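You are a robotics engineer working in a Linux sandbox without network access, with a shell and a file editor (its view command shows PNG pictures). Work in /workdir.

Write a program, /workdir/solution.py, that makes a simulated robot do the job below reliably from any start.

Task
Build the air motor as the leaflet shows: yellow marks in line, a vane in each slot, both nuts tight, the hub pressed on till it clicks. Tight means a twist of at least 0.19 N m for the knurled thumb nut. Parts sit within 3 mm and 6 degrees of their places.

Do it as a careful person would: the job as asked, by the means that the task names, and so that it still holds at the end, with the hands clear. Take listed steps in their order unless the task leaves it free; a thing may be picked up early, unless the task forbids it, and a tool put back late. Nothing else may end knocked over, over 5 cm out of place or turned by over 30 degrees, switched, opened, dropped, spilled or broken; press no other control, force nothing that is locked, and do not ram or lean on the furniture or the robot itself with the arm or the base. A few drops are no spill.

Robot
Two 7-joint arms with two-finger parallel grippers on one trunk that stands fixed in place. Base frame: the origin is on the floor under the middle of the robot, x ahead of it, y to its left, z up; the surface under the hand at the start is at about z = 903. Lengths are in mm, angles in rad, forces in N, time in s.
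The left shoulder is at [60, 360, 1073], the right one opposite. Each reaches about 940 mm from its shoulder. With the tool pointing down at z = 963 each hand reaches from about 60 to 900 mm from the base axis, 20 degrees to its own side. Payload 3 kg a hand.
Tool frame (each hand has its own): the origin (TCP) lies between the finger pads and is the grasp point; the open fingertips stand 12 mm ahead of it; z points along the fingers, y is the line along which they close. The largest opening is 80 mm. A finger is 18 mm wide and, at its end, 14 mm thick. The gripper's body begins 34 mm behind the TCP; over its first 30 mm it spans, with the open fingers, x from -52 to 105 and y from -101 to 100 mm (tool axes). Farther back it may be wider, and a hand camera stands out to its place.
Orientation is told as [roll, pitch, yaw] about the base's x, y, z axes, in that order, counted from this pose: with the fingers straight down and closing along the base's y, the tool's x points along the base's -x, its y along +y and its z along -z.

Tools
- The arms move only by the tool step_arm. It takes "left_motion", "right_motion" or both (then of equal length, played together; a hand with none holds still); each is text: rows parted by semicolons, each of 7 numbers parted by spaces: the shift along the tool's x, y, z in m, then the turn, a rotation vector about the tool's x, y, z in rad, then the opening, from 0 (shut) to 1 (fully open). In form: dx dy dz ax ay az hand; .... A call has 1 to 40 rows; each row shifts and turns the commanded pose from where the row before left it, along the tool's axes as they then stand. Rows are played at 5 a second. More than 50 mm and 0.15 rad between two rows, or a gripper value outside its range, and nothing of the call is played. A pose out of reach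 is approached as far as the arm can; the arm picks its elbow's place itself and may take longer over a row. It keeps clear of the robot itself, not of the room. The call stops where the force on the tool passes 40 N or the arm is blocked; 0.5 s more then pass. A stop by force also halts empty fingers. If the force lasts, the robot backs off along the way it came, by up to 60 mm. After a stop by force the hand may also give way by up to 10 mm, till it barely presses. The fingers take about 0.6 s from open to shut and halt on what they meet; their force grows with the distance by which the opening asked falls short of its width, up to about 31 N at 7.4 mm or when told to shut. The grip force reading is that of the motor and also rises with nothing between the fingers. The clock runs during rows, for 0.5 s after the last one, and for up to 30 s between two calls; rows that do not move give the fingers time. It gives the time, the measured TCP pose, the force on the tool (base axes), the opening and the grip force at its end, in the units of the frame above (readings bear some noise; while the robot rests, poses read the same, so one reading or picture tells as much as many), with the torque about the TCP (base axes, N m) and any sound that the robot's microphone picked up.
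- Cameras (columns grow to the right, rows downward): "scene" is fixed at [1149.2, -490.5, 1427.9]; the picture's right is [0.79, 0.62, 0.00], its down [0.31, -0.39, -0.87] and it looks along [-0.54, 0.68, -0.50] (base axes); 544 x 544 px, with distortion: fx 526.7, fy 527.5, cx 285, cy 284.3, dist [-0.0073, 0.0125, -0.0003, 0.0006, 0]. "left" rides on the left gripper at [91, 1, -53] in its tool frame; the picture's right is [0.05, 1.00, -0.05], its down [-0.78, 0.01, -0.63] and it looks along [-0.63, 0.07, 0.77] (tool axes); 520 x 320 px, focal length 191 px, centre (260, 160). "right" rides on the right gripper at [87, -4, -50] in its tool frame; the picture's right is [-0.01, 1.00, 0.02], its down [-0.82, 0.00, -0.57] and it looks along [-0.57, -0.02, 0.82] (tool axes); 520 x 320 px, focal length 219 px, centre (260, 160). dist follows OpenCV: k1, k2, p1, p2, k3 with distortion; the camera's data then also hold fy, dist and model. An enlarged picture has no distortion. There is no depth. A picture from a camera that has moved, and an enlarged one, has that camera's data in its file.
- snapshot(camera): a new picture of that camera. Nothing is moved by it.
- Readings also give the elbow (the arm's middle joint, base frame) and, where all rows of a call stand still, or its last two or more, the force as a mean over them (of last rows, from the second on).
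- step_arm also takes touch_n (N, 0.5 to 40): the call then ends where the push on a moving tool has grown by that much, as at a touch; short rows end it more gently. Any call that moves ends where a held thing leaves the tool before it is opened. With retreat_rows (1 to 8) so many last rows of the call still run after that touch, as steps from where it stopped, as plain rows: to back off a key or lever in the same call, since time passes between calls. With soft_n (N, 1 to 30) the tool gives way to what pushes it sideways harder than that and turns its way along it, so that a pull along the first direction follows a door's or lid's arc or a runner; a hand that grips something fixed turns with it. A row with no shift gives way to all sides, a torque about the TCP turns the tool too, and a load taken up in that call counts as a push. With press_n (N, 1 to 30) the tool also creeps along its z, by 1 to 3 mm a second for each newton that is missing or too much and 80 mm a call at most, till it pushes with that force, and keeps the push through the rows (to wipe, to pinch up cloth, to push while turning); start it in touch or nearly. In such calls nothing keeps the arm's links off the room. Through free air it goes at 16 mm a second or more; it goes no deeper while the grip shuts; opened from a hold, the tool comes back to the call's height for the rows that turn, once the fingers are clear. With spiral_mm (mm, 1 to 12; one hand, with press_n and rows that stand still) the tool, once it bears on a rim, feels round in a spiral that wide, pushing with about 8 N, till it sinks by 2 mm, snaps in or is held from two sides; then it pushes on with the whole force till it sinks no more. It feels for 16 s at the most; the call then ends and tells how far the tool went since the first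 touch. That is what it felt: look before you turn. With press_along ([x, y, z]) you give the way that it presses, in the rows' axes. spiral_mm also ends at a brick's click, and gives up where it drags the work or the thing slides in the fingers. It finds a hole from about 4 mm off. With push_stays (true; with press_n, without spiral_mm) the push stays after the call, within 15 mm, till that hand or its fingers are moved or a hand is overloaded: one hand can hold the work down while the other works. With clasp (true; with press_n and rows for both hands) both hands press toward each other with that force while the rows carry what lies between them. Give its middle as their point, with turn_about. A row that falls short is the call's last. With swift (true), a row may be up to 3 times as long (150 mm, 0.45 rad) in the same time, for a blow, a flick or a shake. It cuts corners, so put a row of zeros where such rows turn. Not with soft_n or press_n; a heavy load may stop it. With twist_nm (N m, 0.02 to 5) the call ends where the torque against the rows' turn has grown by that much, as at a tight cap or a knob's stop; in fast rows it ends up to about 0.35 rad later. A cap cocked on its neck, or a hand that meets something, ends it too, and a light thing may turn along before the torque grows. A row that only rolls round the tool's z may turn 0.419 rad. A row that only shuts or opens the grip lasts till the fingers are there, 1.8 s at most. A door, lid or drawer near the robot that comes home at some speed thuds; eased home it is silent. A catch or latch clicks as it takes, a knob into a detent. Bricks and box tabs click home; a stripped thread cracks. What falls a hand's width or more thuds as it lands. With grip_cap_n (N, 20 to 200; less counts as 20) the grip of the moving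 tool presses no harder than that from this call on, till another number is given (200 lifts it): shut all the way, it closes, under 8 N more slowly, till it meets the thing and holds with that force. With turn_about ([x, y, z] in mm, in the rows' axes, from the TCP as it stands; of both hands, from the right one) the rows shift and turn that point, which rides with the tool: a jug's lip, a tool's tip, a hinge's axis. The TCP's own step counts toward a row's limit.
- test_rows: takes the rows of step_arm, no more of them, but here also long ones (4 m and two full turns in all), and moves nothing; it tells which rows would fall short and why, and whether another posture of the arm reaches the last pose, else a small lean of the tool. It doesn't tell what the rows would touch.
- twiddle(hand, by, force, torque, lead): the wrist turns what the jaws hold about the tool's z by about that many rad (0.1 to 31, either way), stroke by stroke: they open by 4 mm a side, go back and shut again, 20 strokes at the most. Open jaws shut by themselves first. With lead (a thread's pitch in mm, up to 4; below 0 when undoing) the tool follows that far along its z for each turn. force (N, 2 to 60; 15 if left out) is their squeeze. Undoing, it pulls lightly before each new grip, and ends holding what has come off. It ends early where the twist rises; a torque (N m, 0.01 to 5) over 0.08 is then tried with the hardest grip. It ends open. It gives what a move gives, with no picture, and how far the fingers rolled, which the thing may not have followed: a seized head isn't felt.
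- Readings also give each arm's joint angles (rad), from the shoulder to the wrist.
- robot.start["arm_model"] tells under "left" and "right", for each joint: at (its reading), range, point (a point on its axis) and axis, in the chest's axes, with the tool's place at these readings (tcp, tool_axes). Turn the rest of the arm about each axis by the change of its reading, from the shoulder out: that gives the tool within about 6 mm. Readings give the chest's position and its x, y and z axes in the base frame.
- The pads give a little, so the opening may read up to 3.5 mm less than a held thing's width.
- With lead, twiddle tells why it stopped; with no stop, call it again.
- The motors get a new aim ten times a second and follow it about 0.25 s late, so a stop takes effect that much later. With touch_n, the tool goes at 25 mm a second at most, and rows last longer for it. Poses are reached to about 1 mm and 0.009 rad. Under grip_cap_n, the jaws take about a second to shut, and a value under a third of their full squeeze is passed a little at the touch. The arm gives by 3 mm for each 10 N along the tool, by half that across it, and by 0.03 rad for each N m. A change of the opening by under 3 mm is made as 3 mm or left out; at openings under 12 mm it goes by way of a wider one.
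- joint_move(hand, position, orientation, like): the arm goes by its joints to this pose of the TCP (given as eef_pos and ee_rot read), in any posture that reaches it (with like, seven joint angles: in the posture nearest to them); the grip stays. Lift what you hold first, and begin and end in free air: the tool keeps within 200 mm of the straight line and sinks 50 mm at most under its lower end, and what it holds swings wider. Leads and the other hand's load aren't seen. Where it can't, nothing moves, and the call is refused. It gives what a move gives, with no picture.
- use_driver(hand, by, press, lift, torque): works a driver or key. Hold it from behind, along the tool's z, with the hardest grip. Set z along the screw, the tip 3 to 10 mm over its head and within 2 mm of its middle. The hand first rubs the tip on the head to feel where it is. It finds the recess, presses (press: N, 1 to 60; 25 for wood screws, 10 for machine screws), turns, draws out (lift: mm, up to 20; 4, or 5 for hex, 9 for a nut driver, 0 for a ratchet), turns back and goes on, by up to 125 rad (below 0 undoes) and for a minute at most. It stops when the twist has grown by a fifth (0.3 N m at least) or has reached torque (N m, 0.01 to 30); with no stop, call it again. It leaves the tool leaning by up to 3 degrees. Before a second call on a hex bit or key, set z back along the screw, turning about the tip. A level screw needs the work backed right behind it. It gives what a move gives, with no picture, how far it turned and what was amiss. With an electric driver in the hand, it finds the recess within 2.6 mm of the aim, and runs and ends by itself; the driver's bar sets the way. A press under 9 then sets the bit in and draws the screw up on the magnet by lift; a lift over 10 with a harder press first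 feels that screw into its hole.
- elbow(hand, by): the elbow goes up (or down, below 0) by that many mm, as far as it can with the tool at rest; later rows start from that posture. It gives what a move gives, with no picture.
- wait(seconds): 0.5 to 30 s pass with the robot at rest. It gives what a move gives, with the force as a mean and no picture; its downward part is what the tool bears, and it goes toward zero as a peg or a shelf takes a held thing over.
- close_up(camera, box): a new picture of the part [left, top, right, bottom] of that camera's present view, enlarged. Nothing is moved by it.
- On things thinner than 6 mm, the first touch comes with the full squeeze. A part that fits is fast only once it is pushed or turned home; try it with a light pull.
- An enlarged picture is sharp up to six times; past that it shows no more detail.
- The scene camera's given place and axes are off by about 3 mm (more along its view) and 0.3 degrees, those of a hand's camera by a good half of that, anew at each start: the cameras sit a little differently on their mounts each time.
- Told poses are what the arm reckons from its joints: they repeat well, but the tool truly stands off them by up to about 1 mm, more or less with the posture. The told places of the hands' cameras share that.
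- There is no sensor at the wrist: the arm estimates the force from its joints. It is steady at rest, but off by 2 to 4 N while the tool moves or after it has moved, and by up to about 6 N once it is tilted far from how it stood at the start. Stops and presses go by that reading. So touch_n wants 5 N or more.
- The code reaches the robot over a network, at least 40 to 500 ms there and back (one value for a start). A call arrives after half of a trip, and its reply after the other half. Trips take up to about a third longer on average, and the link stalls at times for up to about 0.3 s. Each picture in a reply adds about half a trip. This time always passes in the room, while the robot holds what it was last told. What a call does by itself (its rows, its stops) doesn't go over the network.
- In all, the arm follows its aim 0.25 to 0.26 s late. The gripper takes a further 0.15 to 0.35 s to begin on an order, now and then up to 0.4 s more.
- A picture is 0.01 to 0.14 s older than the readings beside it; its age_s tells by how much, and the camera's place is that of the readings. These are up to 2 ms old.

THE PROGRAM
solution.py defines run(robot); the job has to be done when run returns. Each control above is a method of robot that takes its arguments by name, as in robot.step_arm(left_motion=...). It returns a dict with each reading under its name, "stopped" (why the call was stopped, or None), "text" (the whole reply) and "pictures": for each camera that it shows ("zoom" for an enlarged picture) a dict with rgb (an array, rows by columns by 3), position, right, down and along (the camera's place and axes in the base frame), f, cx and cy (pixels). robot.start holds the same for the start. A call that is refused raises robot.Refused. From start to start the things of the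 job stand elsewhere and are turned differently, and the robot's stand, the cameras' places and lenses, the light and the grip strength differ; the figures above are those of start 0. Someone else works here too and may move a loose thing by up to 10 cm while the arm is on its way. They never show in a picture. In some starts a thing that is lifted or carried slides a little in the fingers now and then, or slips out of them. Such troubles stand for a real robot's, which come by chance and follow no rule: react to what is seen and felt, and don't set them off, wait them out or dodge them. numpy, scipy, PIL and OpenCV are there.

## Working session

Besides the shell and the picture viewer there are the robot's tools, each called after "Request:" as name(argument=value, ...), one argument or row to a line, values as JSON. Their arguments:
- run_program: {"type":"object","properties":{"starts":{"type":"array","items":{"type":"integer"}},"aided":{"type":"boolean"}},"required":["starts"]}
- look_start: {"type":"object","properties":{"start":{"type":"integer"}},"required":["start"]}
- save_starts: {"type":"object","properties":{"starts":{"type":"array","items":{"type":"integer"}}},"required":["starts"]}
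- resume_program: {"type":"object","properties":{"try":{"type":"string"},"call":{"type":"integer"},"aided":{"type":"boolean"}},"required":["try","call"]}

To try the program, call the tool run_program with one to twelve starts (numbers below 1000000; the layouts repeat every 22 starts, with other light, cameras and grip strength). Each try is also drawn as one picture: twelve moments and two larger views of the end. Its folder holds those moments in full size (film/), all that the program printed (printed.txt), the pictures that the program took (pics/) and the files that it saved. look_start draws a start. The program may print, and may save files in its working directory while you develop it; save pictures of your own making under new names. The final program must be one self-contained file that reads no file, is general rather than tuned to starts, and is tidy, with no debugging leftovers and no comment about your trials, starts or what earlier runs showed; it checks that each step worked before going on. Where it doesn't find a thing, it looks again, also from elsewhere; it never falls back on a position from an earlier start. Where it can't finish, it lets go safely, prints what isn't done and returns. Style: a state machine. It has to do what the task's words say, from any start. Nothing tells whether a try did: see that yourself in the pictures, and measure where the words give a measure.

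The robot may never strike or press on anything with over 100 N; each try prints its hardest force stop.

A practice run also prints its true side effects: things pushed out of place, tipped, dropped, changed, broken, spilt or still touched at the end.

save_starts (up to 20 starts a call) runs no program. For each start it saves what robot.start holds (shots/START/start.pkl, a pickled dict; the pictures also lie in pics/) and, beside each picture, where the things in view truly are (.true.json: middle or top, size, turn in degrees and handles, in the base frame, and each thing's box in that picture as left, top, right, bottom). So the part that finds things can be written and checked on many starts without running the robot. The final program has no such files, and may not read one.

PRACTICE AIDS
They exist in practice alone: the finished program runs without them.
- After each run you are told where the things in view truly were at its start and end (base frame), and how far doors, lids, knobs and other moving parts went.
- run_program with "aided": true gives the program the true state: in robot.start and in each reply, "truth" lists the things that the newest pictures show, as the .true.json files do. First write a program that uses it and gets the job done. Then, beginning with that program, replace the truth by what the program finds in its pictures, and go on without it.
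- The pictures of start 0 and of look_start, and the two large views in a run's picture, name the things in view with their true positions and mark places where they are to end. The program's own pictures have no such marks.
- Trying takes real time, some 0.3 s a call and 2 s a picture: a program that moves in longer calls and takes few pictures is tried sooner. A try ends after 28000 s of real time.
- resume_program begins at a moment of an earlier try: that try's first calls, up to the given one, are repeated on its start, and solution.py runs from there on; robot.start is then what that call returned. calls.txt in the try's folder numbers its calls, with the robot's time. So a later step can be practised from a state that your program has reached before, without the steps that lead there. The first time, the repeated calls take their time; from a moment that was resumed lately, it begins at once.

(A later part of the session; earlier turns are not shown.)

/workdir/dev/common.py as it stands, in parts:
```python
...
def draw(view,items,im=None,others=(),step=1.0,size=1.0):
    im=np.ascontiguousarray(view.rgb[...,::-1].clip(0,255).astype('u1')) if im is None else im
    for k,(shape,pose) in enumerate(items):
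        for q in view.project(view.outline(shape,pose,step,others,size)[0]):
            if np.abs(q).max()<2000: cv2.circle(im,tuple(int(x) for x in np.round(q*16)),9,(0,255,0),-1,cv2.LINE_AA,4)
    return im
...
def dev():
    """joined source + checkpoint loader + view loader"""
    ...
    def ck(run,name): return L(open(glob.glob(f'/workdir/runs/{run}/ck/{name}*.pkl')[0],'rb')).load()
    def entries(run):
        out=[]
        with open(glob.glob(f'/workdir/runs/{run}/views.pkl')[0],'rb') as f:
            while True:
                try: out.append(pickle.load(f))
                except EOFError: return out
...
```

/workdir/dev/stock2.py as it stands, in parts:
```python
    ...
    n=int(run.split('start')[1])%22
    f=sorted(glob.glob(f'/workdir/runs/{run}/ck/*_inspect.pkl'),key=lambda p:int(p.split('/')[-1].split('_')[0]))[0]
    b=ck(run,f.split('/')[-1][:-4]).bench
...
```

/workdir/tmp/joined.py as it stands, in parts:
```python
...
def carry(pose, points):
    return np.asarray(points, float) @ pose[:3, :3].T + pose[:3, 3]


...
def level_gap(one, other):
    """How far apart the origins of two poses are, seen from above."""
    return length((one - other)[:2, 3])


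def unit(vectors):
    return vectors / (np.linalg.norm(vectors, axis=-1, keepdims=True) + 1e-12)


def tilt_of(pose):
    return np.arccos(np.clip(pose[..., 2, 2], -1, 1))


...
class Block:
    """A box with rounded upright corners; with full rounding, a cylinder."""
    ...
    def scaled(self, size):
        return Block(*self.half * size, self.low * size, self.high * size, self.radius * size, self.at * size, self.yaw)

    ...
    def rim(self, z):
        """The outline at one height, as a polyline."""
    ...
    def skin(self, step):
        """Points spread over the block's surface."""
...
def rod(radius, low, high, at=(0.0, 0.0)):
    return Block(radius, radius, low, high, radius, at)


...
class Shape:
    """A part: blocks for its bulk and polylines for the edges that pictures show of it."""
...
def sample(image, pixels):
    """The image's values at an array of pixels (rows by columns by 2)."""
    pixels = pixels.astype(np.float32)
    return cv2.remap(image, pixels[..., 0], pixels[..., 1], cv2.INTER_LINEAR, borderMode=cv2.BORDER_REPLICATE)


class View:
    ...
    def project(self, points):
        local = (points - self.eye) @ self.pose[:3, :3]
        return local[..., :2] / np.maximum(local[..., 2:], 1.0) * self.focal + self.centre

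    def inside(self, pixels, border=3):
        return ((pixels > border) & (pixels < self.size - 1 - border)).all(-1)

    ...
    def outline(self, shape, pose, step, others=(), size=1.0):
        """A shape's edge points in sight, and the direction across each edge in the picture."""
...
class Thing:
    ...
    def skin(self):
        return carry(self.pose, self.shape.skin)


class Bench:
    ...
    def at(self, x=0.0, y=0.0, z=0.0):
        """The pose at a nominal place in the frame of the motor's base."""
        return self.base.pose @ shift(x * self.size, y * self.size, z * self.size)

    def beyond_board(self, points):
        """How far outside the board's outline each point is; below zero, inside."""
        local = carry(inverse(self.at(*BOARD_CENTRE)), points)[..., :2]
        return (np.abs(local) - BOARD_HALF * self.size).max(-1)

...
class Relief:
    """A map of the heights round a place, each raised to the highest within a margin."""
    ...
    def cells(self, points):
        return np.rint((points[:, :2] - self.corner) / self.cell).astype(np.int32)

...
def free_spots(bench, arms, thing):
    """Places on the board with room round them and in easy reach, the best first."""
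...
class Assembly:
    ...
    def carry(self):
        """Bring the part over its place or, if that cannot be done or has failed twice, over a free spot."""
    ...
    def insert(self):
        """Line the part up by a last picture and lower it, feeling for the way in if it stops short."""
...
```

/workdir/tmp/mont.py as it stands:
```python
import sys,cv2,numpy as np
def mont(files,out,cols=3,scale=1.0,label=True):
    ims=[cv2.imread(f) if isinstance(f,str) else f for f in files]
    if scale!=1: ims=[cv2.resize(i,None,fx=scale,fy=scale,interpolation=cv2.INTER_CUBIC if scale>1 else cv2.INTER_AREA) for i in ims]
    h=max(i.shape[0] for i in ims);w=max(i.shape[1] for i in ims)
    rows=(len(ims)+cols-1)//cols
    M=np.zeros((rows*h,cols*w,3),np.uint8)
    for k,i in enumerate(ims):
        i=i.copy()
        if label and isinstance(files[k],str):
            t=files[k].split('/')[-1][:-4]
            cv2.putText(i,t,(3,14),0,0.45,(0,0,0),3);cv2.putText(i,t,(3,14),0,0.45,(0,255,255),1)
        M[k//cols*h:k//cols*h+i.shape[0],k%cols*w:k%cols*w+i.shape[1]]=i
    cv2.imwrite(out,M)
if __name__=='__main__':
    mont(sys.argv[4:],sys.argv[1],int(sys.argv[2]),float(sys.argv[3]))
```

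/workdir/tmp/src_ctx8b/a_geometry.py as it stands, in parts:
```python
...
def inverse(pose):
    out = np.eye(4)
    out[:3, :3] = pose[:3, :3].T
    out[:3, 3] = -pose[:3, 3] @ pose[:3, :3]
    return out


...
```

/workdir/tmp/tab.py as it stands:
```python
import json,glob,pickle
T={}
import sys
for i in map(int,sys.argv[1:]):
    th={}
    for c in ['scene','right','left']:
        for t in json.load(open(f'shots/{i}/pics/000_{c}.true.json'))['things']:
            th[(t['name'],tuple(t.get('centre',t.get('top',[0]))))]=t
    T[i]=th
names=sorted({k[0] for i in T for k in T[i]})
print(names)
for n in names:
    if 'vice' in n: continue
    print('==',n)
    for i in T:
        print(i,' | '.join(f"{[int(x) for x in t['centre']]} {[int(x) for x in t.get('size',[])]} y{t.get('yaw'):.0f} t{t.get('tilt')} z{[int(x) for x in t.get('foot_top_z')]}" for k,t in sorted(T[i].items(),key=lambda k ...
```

```bash
cd /workdir && n=$(grep -n "== inspect (end plate)" runs/034_start2279/log.txt | head -1 | cut -d: -f1); sed -n "$n,+62p" runs/034_start2279/log.txt | cut -c1-250; python3 tmp/tab.py 13 | grep -A1 "plate\|hub\|base\|nut"
```

```text
== inspect (end plate) call 263 cpu 233
  #264 692s step l 40r  p[ 399.8  450.2 1291. ] F[1.6 0.  0.4] T[ 0.03  0.12 -0.05] w80.0 g0 q[-0.07  2.08 -0.21] 
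  #265 699s step r 31r  p[ 813.1 -208.6 1021.6] F[-1.5  0.6 -0.4] T[-0.17 -0.05  0.07] w80.0 g0 q[0.15 0.94 1.29] 
  #267 709s step r 39r  p[ 815.7 -232.9 1014.3] F[-1.2 -0.8  2.2] T[-0.23  0.09  0.01] w80.0 g0 q[ 0.71  0.98 -2.77] 
  found plate 1s 0.82 [ 855. -146.  920.] t1
  fit086 INSPECT plate 0.82
== plan (end plate) call 268 cpu 235
  plan 1.7s None
  plan 0.6s left cost 0.94 grip 0.15 at[-12.09   0.    13.02] z[ 0.13  0.   -0.99] pick 0.41 z[ 0.02 -0.13 -0.99] x[-0.15  0.98 -0.13]
  plan 1.8s right cost 5.10 grip 0.00 at[-0.    0.   13.07] z[ 0.  0. -1.] pick 1.04 z[ 0.12  0.05 -0.99] x[ 0.28 -0.96 -0.01]
  plan 1.2s right cost 13.44 grip 3.14 at[ 4.24  0.   11.31] z[-0.71  0.   -0.71] pick 2.31 z[ 0.42 -0.56 -0.71] x[ 0.38 -0.61  0.7 ]
  plan 1.2s right cost 3.04 grip 0.00 at[-0.78  0.   13.02] z[ 0.13  0.   -0.99] pick 1.13 z[ 0.09  0.17 -0.98] x[ 0.28 -0.95 -0.14]
== grasp (end plate) call 268 cpu 243
  #269 722s step r 13r  p[ 854.5 -146.8  961.4] F[ 0.3 -1.9  0.9] T[0.01 0.26 0.08] w69.0 g0 q[ 0.55  0.71 -1.51] 
  fit087 grasp ['plate'] sup 0.94 d[-0.57  0.26 -0.39] r[-0.77 -0.25 -0.06] at[ 854.06 -145.45  919.76] tilt 0.3
  #271 726s step r 15r {'touch_n': 8.0} p[ 853.5 -146.7  925.8] F[-1.4 -0.2  1.3] T[-0.08 -0.07  0.03] w69.0 g0 q[ 0.61  0.79 -1.49] 
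  left grasp -0.8
  #272 728s step r 4r  p[ 853.4 -147.1  925.9] F[-0.1  0.7  0.3] T[-0.13  0.11  0.03] w53.4 g29 q[ 0.61  0.8  -1.48] 
  #273 730s step r 7r  p[ 853.1 -146.7  960.8] F[-1.9 -0.2 -0.8] T[-0.01 -0.01 -0.1 ] w53.4 g29 q[ 0.61  0.75 -1.49] 
  fit088 measure_held ['plate'] sup 0.95 d[-0.04  0.19 -0.52] r[0.17 0.   0.07] at[ 852.72 -145.48  955.13] tilt 0.3
  fit089 measure_held ['plate'] sup 0.95 d[-0.4   0.08 -0.77] r[-3.81  0.04  0.11] at[ 852.71 -145.47  955.12] tilt 0.3
  fit090 measure_held ['plate'] sup 0.95 d[-0.76 -0.03 -1.07] r[-7.8   0.08  0.15] at[ 852.7  -145.47  955.11] tilt 0.2
  fit091 measure_held ['plate'] sup 0.95 d[-0.04  0.19 -0.52] r[0.17 0.   0.07] at[ 852.72 -145.48  955.13] tilt 0.3
== carry (end plate) call 274 cpu 244
  #275 736s step r 22r  p[709.5 -91.1 945.1] F[-2.  -0.9 -0.1] T[-0.02 -0.1   0.01] w53.4 g30 q[0.31 1.4  0.57] 
  fit092 measure_held ['plate'] sup 0.88 d[ 0.09 -0.    0.  ] r[ 0.05  0.11 -0.01] at[709.8  -91.56 939.48] tilt 10.3
  fit093 measure_held ['plate'] sup 0.88 d[ 0.09 -0.    0.  ] r[ 0.05  0.11 -0.01] at[709.8  -91.56 939.48] tilt 10.3
== set_down (end plate) call 276 cpu 244
  #277 740s step r 9r {'touch_n': 8.0} p[709.4 -91.3 925.6] F[ 1.3 -2.6  0.7] T[0.01 0.15 0.  ] w53.4 g29 q[0.31 1.43 0.58] 
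  left lay_down 0.6
  #278 741s step r 2r  p[709.3 -93.7 925.6] F[-0.4 -6.   3.5] T[0.05 0.22 0.27] w59.3 g0 q[0.31 1.44 0.58] heard: thud
  #279 744s step r 8r  p[709.  -90.8 970.1] F[ 1.2  0.  -0.9] T[-0.2   0.19  0.03] w60.5 g0 q[0.31 1.4  0.57] heard: thud
== inspect (end plate) call 279 cpu 245
  #280 746s step r 7r  p[ 723.7 -165.7 1014.7] F[-1.4 -0.9  0.9] T[-0.09 -0.06  0.07] w80.0 g0 q[0.29 1.52 0.64] 
  #282 752s step r 21r  p[ 763.8  -42.6 1014.2] F[ 0.8 -0.3 -0.1] T[-0.14  0.18  0.14] w80.0 g0 q[ 0.55  0.93 -1.25] 
  found plate 1s 0.87 [708. -93. 912.] t0
  fit094 INSPECT plate 0.87
== plan (end plate) call 283 cpu 247
  plan 0.9s left cost 0.73 grip 0.15 at[-12.09   0.    13.02] z[ 0.13  0.   -0.99] pick 0.19 z[ 0.13  0.01 -0.99] x[-0.99 -0.02 -0.13]
== grasp (end plate) call 283 cpu 248
  #284 763s step r 36r  p[ 400.8 -449.9 1290.7] F[-1.6 -0.5  1.9] T[-0.03 -0.07  0.01] w80.0 g0 q[ 0.14  2.08 -0.36] 
  #285 772s step l 40r  p[696.3 -93.6 976.1] F[0.6 0.4 0.5] T[-0.25 -0.07  0.06] w69.0 g0 q[0.25 1.11 0.78] 
  #286 774s step l 2r  p[695.6 -93.  953.7] F[0.7 1.3 0.7] T[-0.33  0.04 -0.02] w69.0 g0 q[0.25 1.14 0.78] 
  fit095 grasp ['plate'] sup 0.83 d[-0.06  0.61 -0.63] r[0.   0.05 0.17] at[708.01 -92.84 911.77] tilt 0.5
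  #288 778s step l 15r {'touch_n': 8.0} p[695.9 -92.7 926.7] F[-0.3  1.3  2.8] T[-0.13 -0.15 -0.07] w69.0 g0 q[0.23 1.16 0.8 ] stopped in row 15 (left hand): touch
  #289 780s step l 6r {'touch_n': 8.0} p[695.7 -92.9 926.6] F[0.  1.5 2.5] T[-0.14 -0.09 -0.03] w68.6 g0 q[0.23 1.16 0.8 ] stopped in row 6 (left hand): touch
  left grasp 7.9
Setback in GRASP: the fingers met something else or missed the part
== recover (end plate) call 289 cpu 248
  #290 782s step l 6r  p[695.3 -93.5 961.4] F[0.5 0.2 0. ] T[-0.06 -0.06 -0.12] w69.0 g0 q[0.24 1.13 0.79] 
== inspect (end plate) call 290 cpu 248
  #291 785s step l 7r  p[ 716.5  -20.6 1021.5] F[-0.3  0.5  1.3] T[-0.1  -0.11 -0.03] w80.0 g0 q[0.19 1.05 1.11] 
  #293 794s step l 37r  p[ 695.4    9.6 1008.3] F[1.7 0.6 0.6] T[-0.1   0.2  -0.05] w80.0 g0 q[ 0.8   1.31 -2.63] 
  found plate 1s 0.79 [709. -93. 912.] t0
  fit096 INSPECT plate 0.79
== plan (end plate) call 294 cpu 251
  plan 1.1s left cost 1.20 grip 0.35 at[ 9.11  0.   15.28] z[ 0.26  0.   -0.97] pick 0.38 z[ 0.25  0.   -0.97] x[-0.97 -0.02 -0.25]
== grasp (end plate) call 294 cpu 252
  #295 804s step l 32r  p[717.3 -93.3 956. ] F[ 0.4  0.9 -0.6] T[-0.12  0.13  0.07] w69.0 g0 q[0.15 1.17 0.81] 
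  fit097 grasp ['plate'] sup 0.81 d[-0.12  0.02 -0.42] r[ 0.1  -0.15  0.09] at[708.47 -93.12 911.7 ] tilt 0.2
  #297 808s step l 15r {'touch_n': 8.0} p[717.  -92.5 929.4] F[0.1 0.9 0.5] T[-0.24 -0.04  0.07] w69.0 g0 q[0.14 1.19 0.82] stopped in row 15 (left hand): touch
  #298 810s step l 6r {'touch_n': 8.0} p[717.1 -92.5 929.6] F[1.  0.8 0.6] T[-0.06  0.18 -0.08] w68.6 g0 q[0.14 1.2  0.83] stopped in row 5 (left hand): touch
  left grasp 8.8
['ball bearing', 'knurled thumb nut', 'motor end plate', 'motor kit board', 'motor leaflet', 'orange drive hub', 'red motor cylinder', 'rotor vane', 'slotted rotor', 'vice jaw', 'vice screw bar']
== ball bearing
--
== knurled thumb nut
13 [732, -217, 913] [22, 22, 15] y-104 t0 z[906, 921] | [803, 170, 913] [22, 22, 15] y-5 t0 z[906, 921]
== motor end plate
13 [855, -145, 919] [98, 53, 12] y106 t0 z[913, 926]
--
== orange drive hub
13 [652, -101, 905] [21, 21, 28] y-169 t90 z[890, 919]
```

View /workdir/runs/034_start2279/film.png

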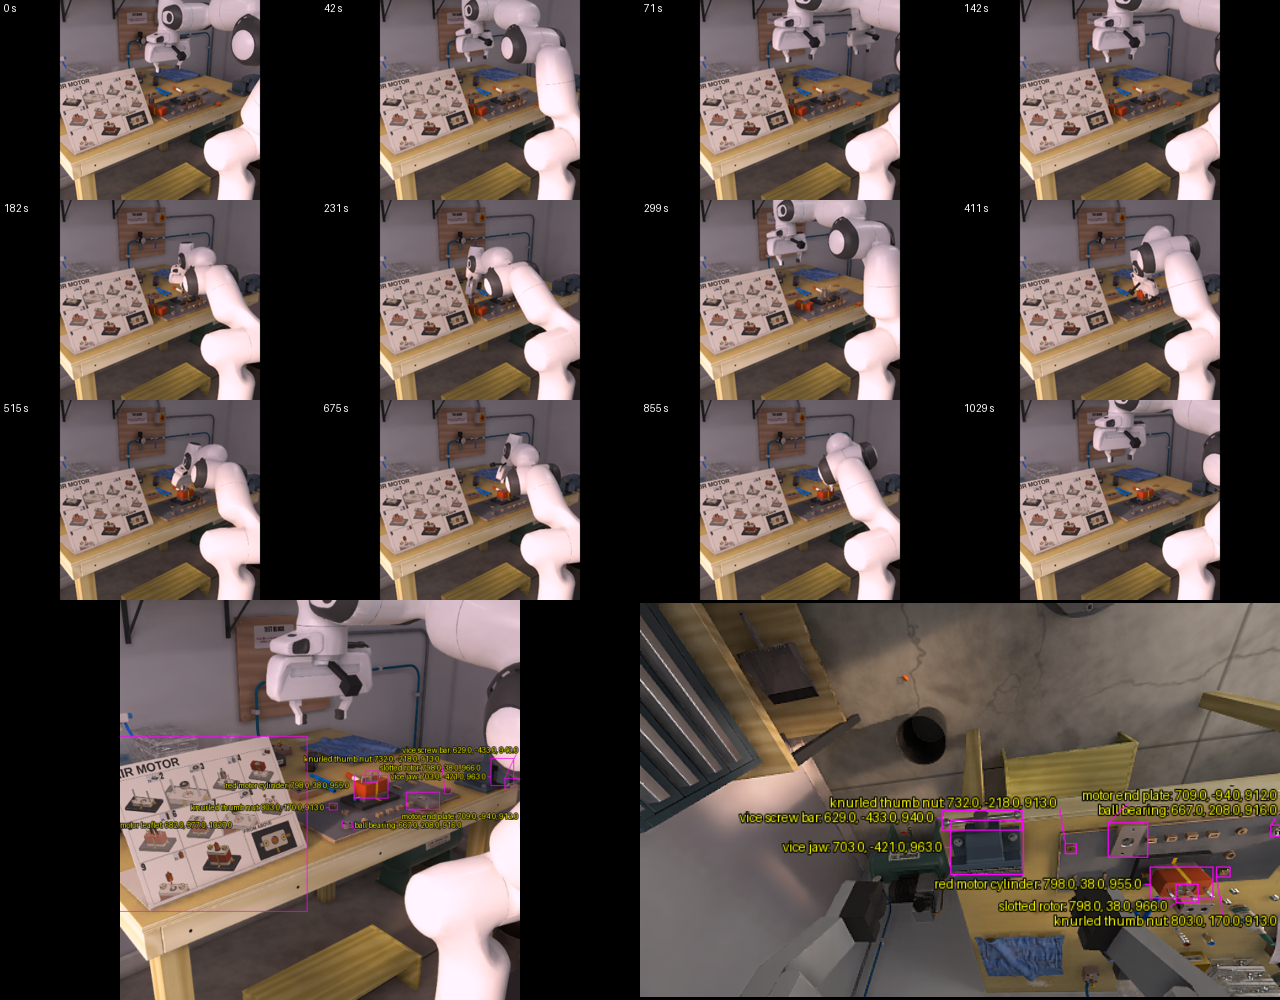

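```bash
cd /workdir && cat > tmp/t1.py <<'E'
import sys; sys.path.insert(0,'/workdir/dev')
from common import *
G=dev(); globals().update(G)
run='034_start2279'
J=ck(run,'268_plan'); b=J.bench
for t in b.leads:
    if t.kind in('hub',): print(t.kind,t.merit,t.middle,np.degrees(tilt_of(t.pose)))
print(free_spots(b,J.arms,J.thing), b.beyond_board(np.array([652,-101,905.])))
E=entries(run)
P=np.array([690,-95,905.])
ims=[]
for e in E:
    if e['state']=='SURVEY' and e['f']>300:
        v=mkview(e); px=v.project(P)
        if v.inside(px,60):
            im=draw(v,[(t.shape,t.pose) for t in b.things])
            for q in v.project(b.smudges): cv2.circle(im,tuple(int(x) for x in q),1,(0,0,255),-1)
            ims.append(im); print(e['n'])
ims=ims[:2]+[cv2.imread(f'runs/{run}/fits/{k:03d}.jpg') for k in (92,95)]
im=np.vstack([np.hstack(ims[:2]),np.hstack(ims[2:4]),cv2.imread(f'runs/{run}/fits/094.jpg')])
cv2.imwrite('tmp/a.png',im)
E
python3 tmp/t1.py; grep -n "found hub" runs/034_start2279/log.txt | cut -c1-200
```

```text
hub 0.6208776840212646 [ 651.3  -100.1   903.83] 90.7061913665072
hub 0.16486578683101633 [807.38 228.55 915.11] 84.33027193500845
hub 0.14149455435101188 [728.66 169.35 914.99] 69.34019770579789
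hub 0.13875467274722336 [ 644.29 -104.42  910.44] 8.766815774542572
hub 0.11879073438080988 [1014.38  -47.47  907.43] 10.084851178429462
hub 0.09799367383645105 [663.04 -97.07 908.16] 81.50938076299686
hub 0.09141800149850207 [717.93 197.95 910.18] 95.69646218637453
hub 0.08935740461937243 [722.04 211.18 912.51] 87.40589203778967
hub 0.08404882641587808 [720.31 182.52 919.62] 13.925654828688806
hub 0.07896171095190359 [719.97 -20.18 917.63] 2.15523532806364
hub 0.06919780242500984 [722.28 184.34 908.61] 93.65623062142215
hub 0.06302499552682311 [712.47 207.45 919.7 ] 14.933458870887849
hub 0.0411103475468039 [706.65 199.47 926.01] 7.361721183260867
hub 0.04048648866875346 [720.48 226.39 915.33] 98.60686930887994
[[ 747.54 -140.28  905.11]
 [ 693.25  252.03  905.11]
 [ 709.67  -91.47  905.11]] 23.35755387085318
40
47
31:  found hub 10s 0.62 [ 651. -100.  904.] t91 | 0.28 [774. 280. 918.] t89 | 0.15 [766. 300. 920.] t86 | 0.14 [ 644. -104.  910.] t9 | 0.12 [1014.  -47.  907.] t10 | 0.10 [663. -97. 908.] t82
147:  found hub 6s 0.16 [807. 229. 915.] t84 | 0.14 [729. 169. 915.] t69 | 0.09 [718. 198. 910.] t96 | 0.09 [722. 211. 913.] t87 | 0.08 [720. 183. 920.] t14 | 0.07 [722. 184. 909.] t94
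```

View /workdir/tmp/a.png

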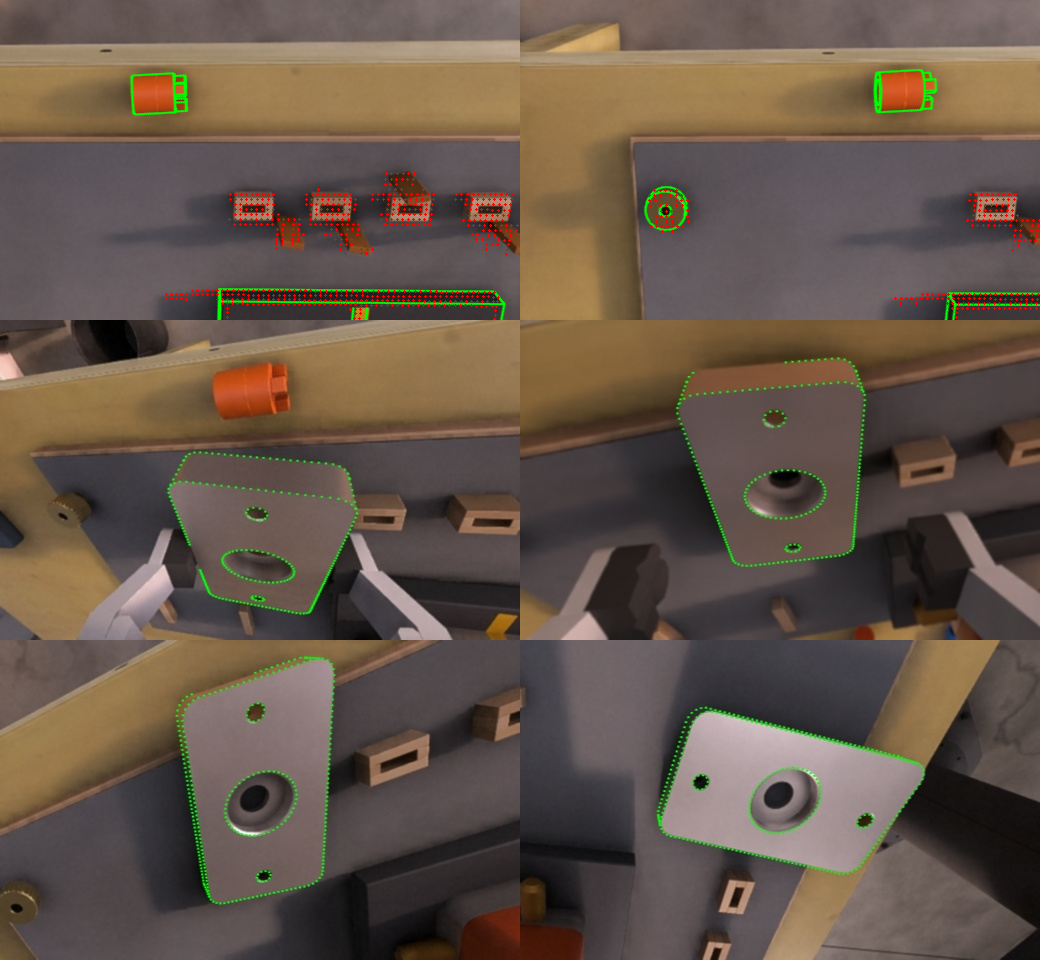

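```bash
cd /workdir && cat > tmp/t1.py <<'E'
import sys; sys.path.insert(0,'/workdir/dev')
from common import *
G=dev(); globals().update(G)
ims=[]
for run in ['034_start2266','034_start2272','034_start2279','034_start2284']:
    cks=sorted(glob.glob('runs/'+run+'/ck/*_inspect.pkl'),key=lambda s:int(s.split('/')[-1].split('_')[0]))
    n0=int(cks[0].split('/')[-1].split('_')[0])
    b=ck(run,cks[0].split('/')[-1][:-4]).bench
    tiles=[mkview(e) for e in entries(run) if e['state']=='SURVEY' and e['f']>300 and e['n']<n0+1]
    xs=np.arange(-300,300,0.5); ys=np.arange(100,-160,-0.5)
    X,Y=np.meshgrid(xs,ys); W=carry(b.base.pose,np.dstack([X,Y,0*X+8])*b.size)
    best=np.full(X.shape,1e9); im=np.zeros(X.shape+(3,))
    for v in tiles:
        px=v.project(W); d=np.where(v.inside(px),np.linalg.norm((W-v.eye)[...,:2],axis=-1),1e9)
        m=d<best; best[m]=d[m]; im[m]=sample(v.rgb,px)[m]
    im=np.ascontiguousarray((im[...,::-1]*110/np.median(im)).clip(0,255).astype('u1'))
    for x in range(-250,300,50): cv2.putText(im,str(x),(int((x+300)*2),515),0,0.4,(0,255,255)); cv2.line(im,(int((x+300)*2),500),(int((x+300)*2),520),(0,255,255))
    ims.append(cv2.resize(im,None,fx=0.7,fy=0.7,interpolation=cv2.INTER_AREA))
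cv2.imwrite('tmp/a.png',np.vstack([np.hstack(ims[:2]),np.hstack(ims[2:])]))
E
python3 tmp/t1.py
```

```text
(no output)
```

View /workdir/tmp/a.png

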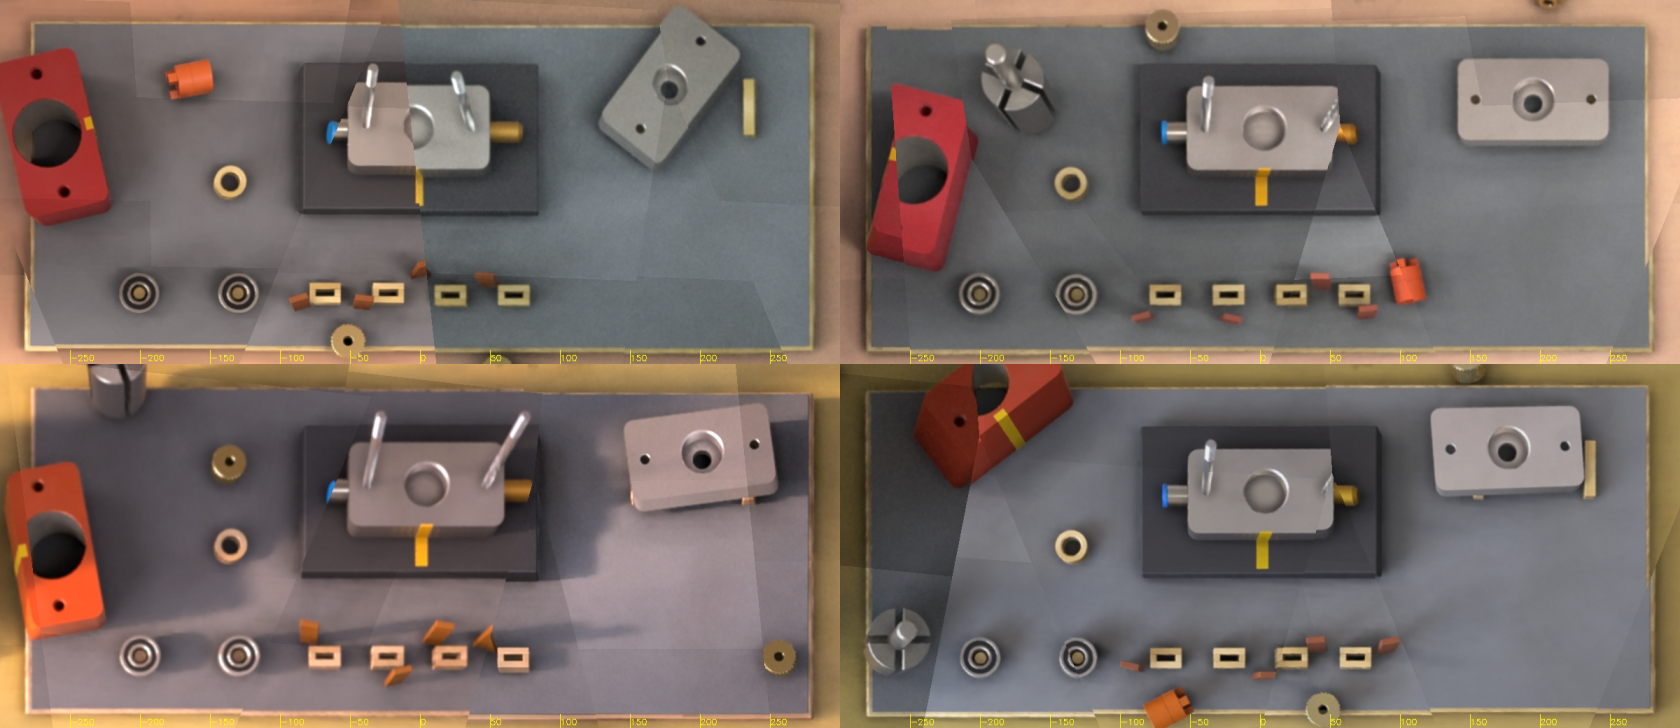

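```bash
cd /workdir && cat > tmp/t1.py <<'E'
import sys; sys.path.insert(0,'/workdir/dev')
from common import *
G=dev(); globals().update(G)
FIX=[*(Block(11,7,0,11,at=(x,-110)) for x in (-67.5,-22.5,22.5,67.5)),*(rod(9,0,7,(x,-110)) for x in (-200,-130)),*(rod(4.5,7,12,(x,-110)) for x in (-200,-130)),rod(11.5,0,10,(-135,-30)),*(Block(4,20,0,8,at=(x,25)) for x in (155,235))]
targets={'holder':(67.5,-110,5),'peg':(-130,-110,5),'ring':(-135,-30,5),'rest':(155,25,4)}
out={k:[] for k in targets}
for run in ['034_start2266','034_start2272','034_start2279','034_start2284','034_start2271','034_start2283']:
    cks=sorted(glob.glob('runs/'+run+'/ck/*_inspect.pkl'),key=lambda s:int(s.split('/')[-1].split('_')[0]))
    b=ck(run,cks[0].split('/')[-1][:-4]).bench
    bl=[f.scaled(b.size) for f in FIX]; sh=Shape(bl,[f.rim(z) for f in bl for z in (f.low,f.high)])
    for e in entries(run):
        if e['f']<300 or e['n']<200: continue
        for k,p in targets.items():
            P=b.at(*p)[:3,3]; l=carry(inverse(e['pose']),P)
            px=l[:2]/l[2]*e['f']+[e['cx'],e['cy']]; ppm=e['f']/l[2]
            slant=1-abs(unit(P-e['pose'][:3,3])[2])
            if l[2]>0 and 50<px[0]<470 and 50<px[1]<270: out[k].append((ppm*(0.1+slant),e,sh,b,px,ppm))
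rows=[]
for k,L in out.items():
    row=[]
    for _,e,sh,b,px,ppm in sorted(L,key=lambda x:-x[0])[:5]:
        v=mkview(e); S=6.5/ppm*(0.7 if k=='rest' else 1)
        M=np.array([[S,0,130-S*px[0]],[0,S,130-S*px[1]]])
        im=cv2.warpAffine(np.ascontiguousarray(v.rgb[...,::-1].clip(0,255).astype('u1')),M,(260,260))
        for q in v.project(v.outline(sh,b.base.pose,1.5)[0])@M[:,:2].T+M[:,2]:
            if np.abs(q).max()<2000: cv2.circle(im,tuple(int(x) for x in np.round(q*16)),9,(0,255,0),-1,cv2.LINE_AA,4)
        row.append(im)
    rows.append(np.hstack(row+[np.zeros((260,260,3),'u1')]*(5-len(row))))
cv2.imwrite('tmp/a.png',np.vstack(rows))
E
python3 tmp/t1.py
```

```text
(no output)
```

View /workdir/tmp/a.png

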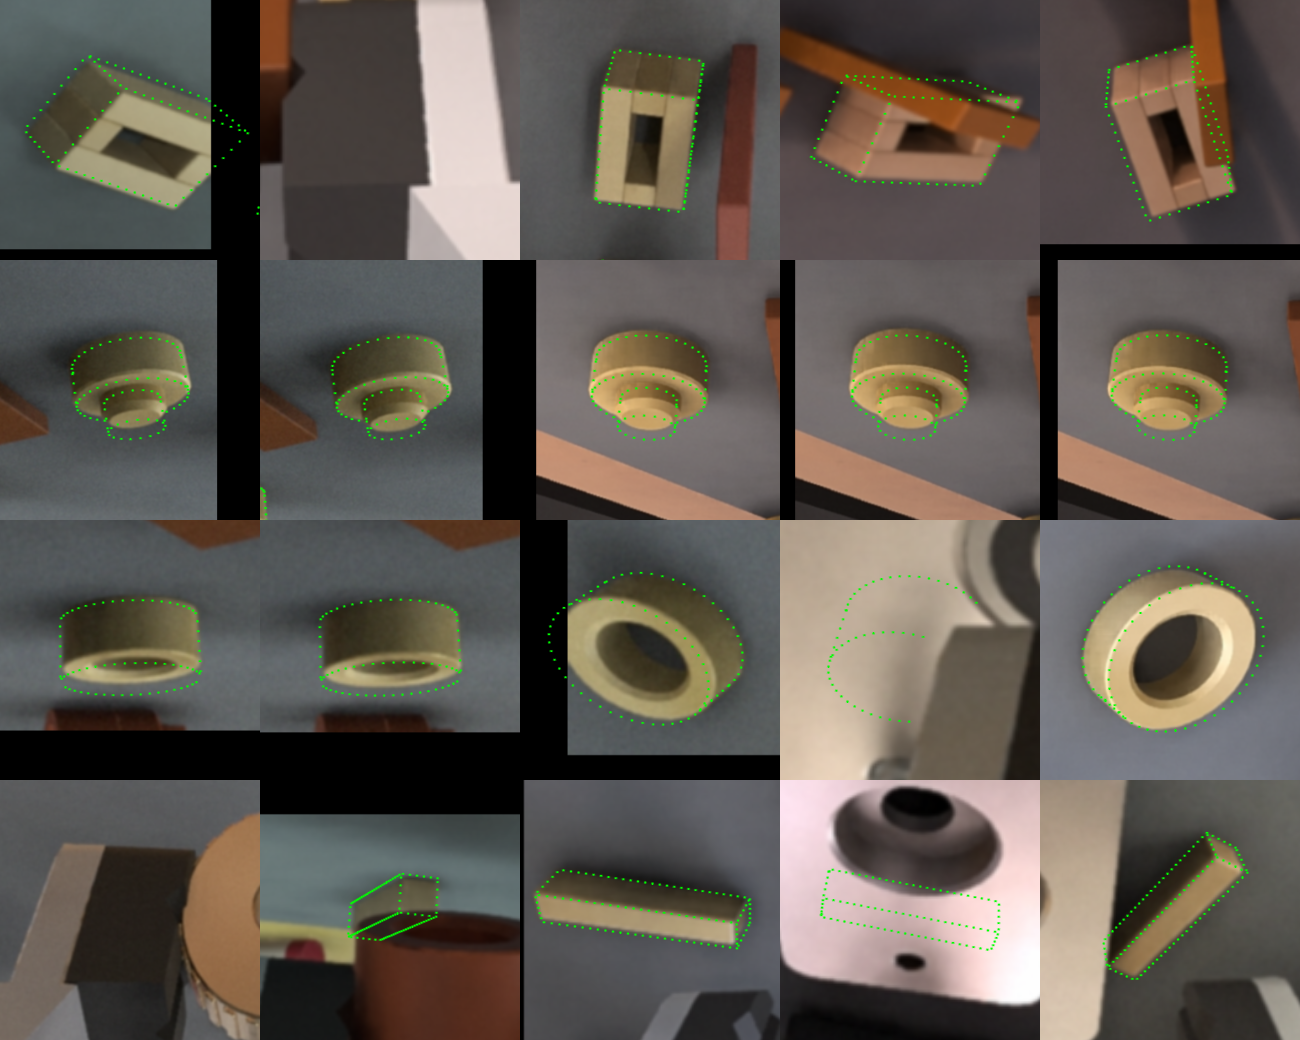

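```bash
cd /workdir && n=$(grep -n "== inspect (vane 4)" runs/034_start2266/log.txt | head -1 | cut -d: -f1); sed -n "$n,+75p" runs/034_start2266/log.txt | grep -v "^  #" | cut -c1-220; python3 - <<'E'
import cv2,numpy as np
a=cv2.imread('/workdir/runs/034_start2266/fits/091.jpg'); b=cv2.imread('/workdir/runs/034_start2266/fits/092.jpg')
cv2.imwrite('/workdir/tmp/a.png',np.hstack([a,b]))
E
```

```text
== inspect (vane 4) call 287 cpu 281
  found vane 1s 0.94 [625. 134. 916.] t90
  fit088 INSPECT vane 0.94
== plan (vane 4) call 291 cpu 283
== turn_rotor (vane 4) call 291 cpu 283
  fit089 sight_motor ['cylinder'] sup 0.94 d[0.38 0.22 0.22] r[-0.    0.   -0.08] at[706.62  28.58 962.52] tilt 0.0
  left turn_rotor -0.3
  fit090 sight_rotor ['rotor'] sup 0.90 d[-0.08 -0.25 -0.03] r[-0.01 -0.15 -1.43] at[706.54  28.34 973.48] tilt 0.2
== plan (vane 4) call 297 cpu 284
  plan 0.5s None
  plan 0.4s left cost 0.38 grip 0.00 at[ 3.25  0.   39.47] z[ 0.  0. -1.] pick 0.04 z[-0. -0. -1.] x[-1.    0.04  0.  ]
  plan 0.2s right cost 28.57 grip 9.43 at[ 0.   10.95 23.16] z[-0.   -0.87 -0.5 ] pick 12.32 z[ 0.45  0.2  -0.87] x[-0.79 -0.36 -0.5 ]
  plan 0.2s left cost 29.56 grip 9.43 at[ 0.   10.95 23.16] z[-0.   -0.87 -0.5 ] pick 12.50 z[ 0.45  0.2  -0.87] x[-0.79 -0.36 -0.5 ]
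  plan 0.2s None
== grasp (vane 4) call 297 cpu 287
  fit091 grasp ['vane'] sup 0.94 d[-0.03  0.34  0.03] r[ 0.08 -0.11  0.12] at[625.09 134.61 916.28] tilt 89.8
  left grasp 9.5
Setback in GRASP: the fingers met something else or missed the part
== recover (vane 4) call 303 cpu 287
== inspect (vane 4) call 304 cpu 287
  found vane 1s 0.92 [625. 134. 916.] t90
  fit092 INSPECT vane 0.92
== plan (vane 4) call 308 cpu 289
  plan 0.6s None
  plan 0.6s left cost 0.46 grip 0.00 at[ 3.25  0.   39.47] z[ 0.  0. -1.] pick 0.08 z[-0. -0. -1.] x[-1.    0.04  0.  ]
  plan 0.2s left cost 33.96 grip 9.43 at[ 0.   11.56 21.93] z[-0.   -0.92 -0.38] pick 12.49 z[ 0.33  0.19 -0.92] x[-0.83 -0.4  -0.38]
  plan 0.2s None
  plan 0.2s None
== grasp (vane 4) call 308 cpu 293
  fit093 grasp ['vane'] sup 0.96 d[-0.03 -0.33 -0.14] r[ 0.22  0.15 -0.17] at[624.85 134.17 916.02] tilt 90.0
  left grasp 10.9
Setback in GRASP: the fingers met something else or missed the part
== recover (vane 4) call 314 cpu 293
== inspect (vane 4) call 315 cpu 293
  found vane 1s 0.94 [625. 135. 916.] t90
  fit094 INSPECT vane 0.94
== plan (vane 4) call 319 cpu 295
  plan 0.6s None
  plan 0.7s left cost 0.40 grip 0.00 at[ 3.25  0.   39.47] z[ 0.  0. -1.] pick 0.05 z[-0. -0. -1.] x[-1.    0.04  0.  ]
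  plan 0.2s left cost 17.01 grip 2.35 at[ 0.   13.41 33.71] z[-0.   -0.92 -0.38] pick 7.22 z[-0.21 -0.32 -0.92] x[ 0.54  0.75 -0.38]
  plan 0.2s left cost 21.57 grip 2.35 at[ 0.   13.41 33.71] z[-0.   -0.92 -0.38] pick 7.22 z[-0.21 -0.32 -0.92] x[ 0.54  0.75 -0.38]
  plan 0.2s None
== grasp (vane 4) call 319 cpu 299
  fit095 grasp ['vane'] sup 0.95 d[-0.44 -0.48  0.15] r[-0.18  0.15  0.04] at[624.45 134.03 915.81] tilt 90.2
  left grasp 3.2
Setback in GRASP: the fingers met something else or missed the part
== recover (vane 4) call 324 cpu 299
== inspect (vane 4) call 326 cpu 299
```

View /workdir/tmp/a.png

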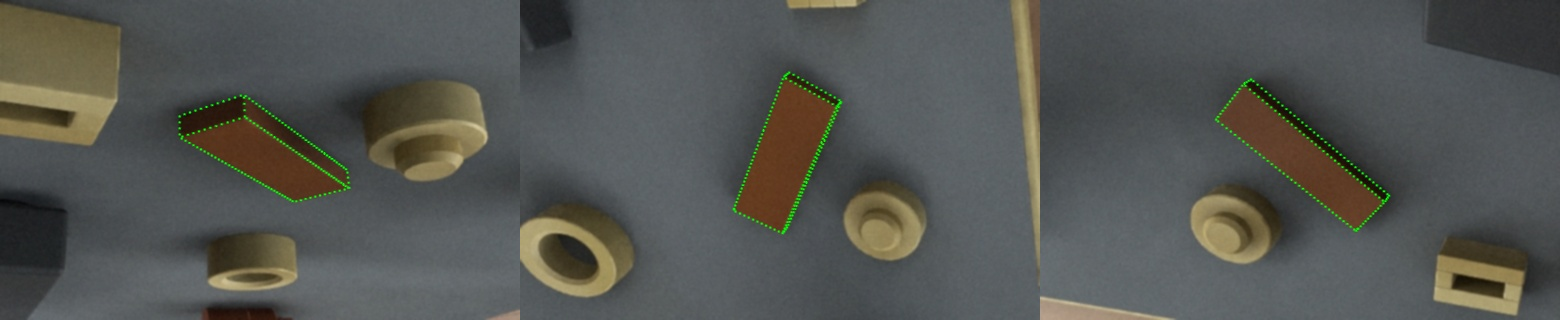

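```bash
cd /workdir && cat > tmp/t1.py <<'E'
import sys; sys.path.insert(0,'/workdir/dev')
from common import *
G=dev(); globals().update(G)
J=ck('034_start2266','297_plan'); b=J.bench; t=J.thing
print(t.middle,b.board_top,t.skin[:,2].min(),carry(inverse(b.base.pose),t.middle)/b.size)
for o in b.things:
    if level_gap(o.pose,t.pose)<120: print(o.kind,round(o.merit,2),o.middle,np.degrees(tilt_of(o.pose)))
for name in('tall','smudges'):
    P=getattr(b,name); P=P[np.linalg.norm((P-t.middle)[:,:2],axis=1)<60]; print(name,len(P),P[:,2].max() if len(P) else '')
R=Relief(b,t.middle,100,0.9,t,True); H=R.heights
im=cv2.applyColorMap(((H-b.table_top)*5).clip(0,255).astype('u1'),cv2.COLORMAP_JET)
for c in R.cells(t.skin): cv2.circle(im,tuple(int(x) for x in c),1,(255,255,255),-1)
cv2.imwrite('tmp/a.png',im)
E
python3 tmp/t1.py; cat dev/cktest.py; cat dev/droptest.py
```

```text
[625.12 134.27 916.24] 914.410513704542 914.3572009864039 [-112.59  -89.54    1.98]
bearing 0.8 [607.08 216.14 924.12] 0.8875473498436941
hub 0.69 [746.92 181.87 924.76] 85.90563306286998
vane 1.0 [625.12 134.27 916.24] 89.70739038605521
nut 0.62 [572.48  79.   920.56] 3.503610378479756
tall 0 
smudges 592 929.1987050629
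from common import *
G=dev(); globals().update(G); cv2.setNumThreads(1)
src=open('/workdir/dev/droptest.py').read(); exec(src[src.index('def attempt'):src.index('def advance')])
src=open('/workdir/dev/why.py').read(); exec(src[src.index('def why(job'):src.index("if __name__")])
for a in sys.argv[1:]:
    r,c=a.split(':'); job=ck('*'+r,c); t=time.time()
    if os.environ.get('WHY'): why(job)
    print(a,job.step.name,'>'.join(attempt(job,job.thing,np.random.default_rng(0))),f'{time.time()-t:.0f}s')
from plantest import *
def attempt(job,th,rng,most=5):
    b=job.bench; o=[]; job.thing=th
    for k in range(most+1):
        try:
            st=job.plan()
            if st is State.TURN_ROTOR:
                e=min(job.seats(),key=lambda e:e[1]); job.spin_rotor(wrapped(yaw_of(b.base.pose[:3,1])-yaw_of(e[0][:3,0]))); continue
            if st is not State.GRASP: return o+['SEAT']
        except Setback: return o+['NONE']
        p=job.way; o.append(f"t{np.degrees(tilt_of(th.pose)):.0f}:{p.arm.name[0]}{p.cost:.0f}"+f"(w{p.grip.width:.0f}s{np.degrees(p.grip.skew):.0f})"*int(p.grip.cost>=2))
        held=shift(*rng.normal(0,[.6,.2,.6]))@turn(*rng.normal(0,.012,3))@inverse(p.grip.pose)
        re,_=plan_delivery(b,p.arm,th,held,p.grip.release,p.goals)
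        if np.isinf(re.cost): return o+['BAD']
        if p.goals.on_motor: return o
        th.pose=p.goals.poses[re.index]; th.pose=settled(b,th)
    return o+['LOOP']
def advance(job):
    b=job.bench; th=b.likeliest(job.step.kind)[0]; th.pose=min(job.seats(),key=lambda s:s[1])[0]; b.leads.remove(th); b.built.append(th); job.todo.pop(0)
def dropped(seed):
    rng=np.random.default_rng(seed); job=world(seed%22); b=job.bench
    kinds=os.environ.get('KINDS')
    while True:
        k=rng.integers(12)
        if not kinds or STEPS[k].kind in kinds: break
    for _ in range(k): advance(job)
    th=b.likeliest(job.step.kind)[0]; a=th.middle; c=b.base.pose[:3,3]
    while True:
        p=a+(c-a)*rng.uniform(0,1)+rng.normal(0,30,3)
        A=attitudes_of(th.kind); A=turn(z=rng.uniform(0,6.28))@A[rng.integers(len(A))]
        P=resting(th.shape,A,p*[1,1,0]); rel=Relief(b,p,130,0.9,th); sk=carry(P,th.shape.skin)
        h=rel.under(sk)[:,2]; low=sk[:,2]<1.5; z=np.median(h[low])
        if (h-sk[:,2]).max()<z+0.5 and np.mean(h[low]>z-1)>0.8 and b.beyond_board(p)<40: break
    th.pose=raised(P,z); return job,th,rng
if __name__=='__main__':
    for seed in map(int,sys.argv[1:]):
        job,th,rng=dropped(seed); t=time.time(); at=carry(inverse(job.bench.base.pose),th.middle).round().astype(int)
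        o=attempt(job,th,rng)
        if o[-1].isupper() or len(o)>3 or os.environ.get('ALL'): print(seed,f'L{seed%22}',job.step.name,at,'>'.join(o),f'{time.time()-t:.0f}s',flush=True)
```

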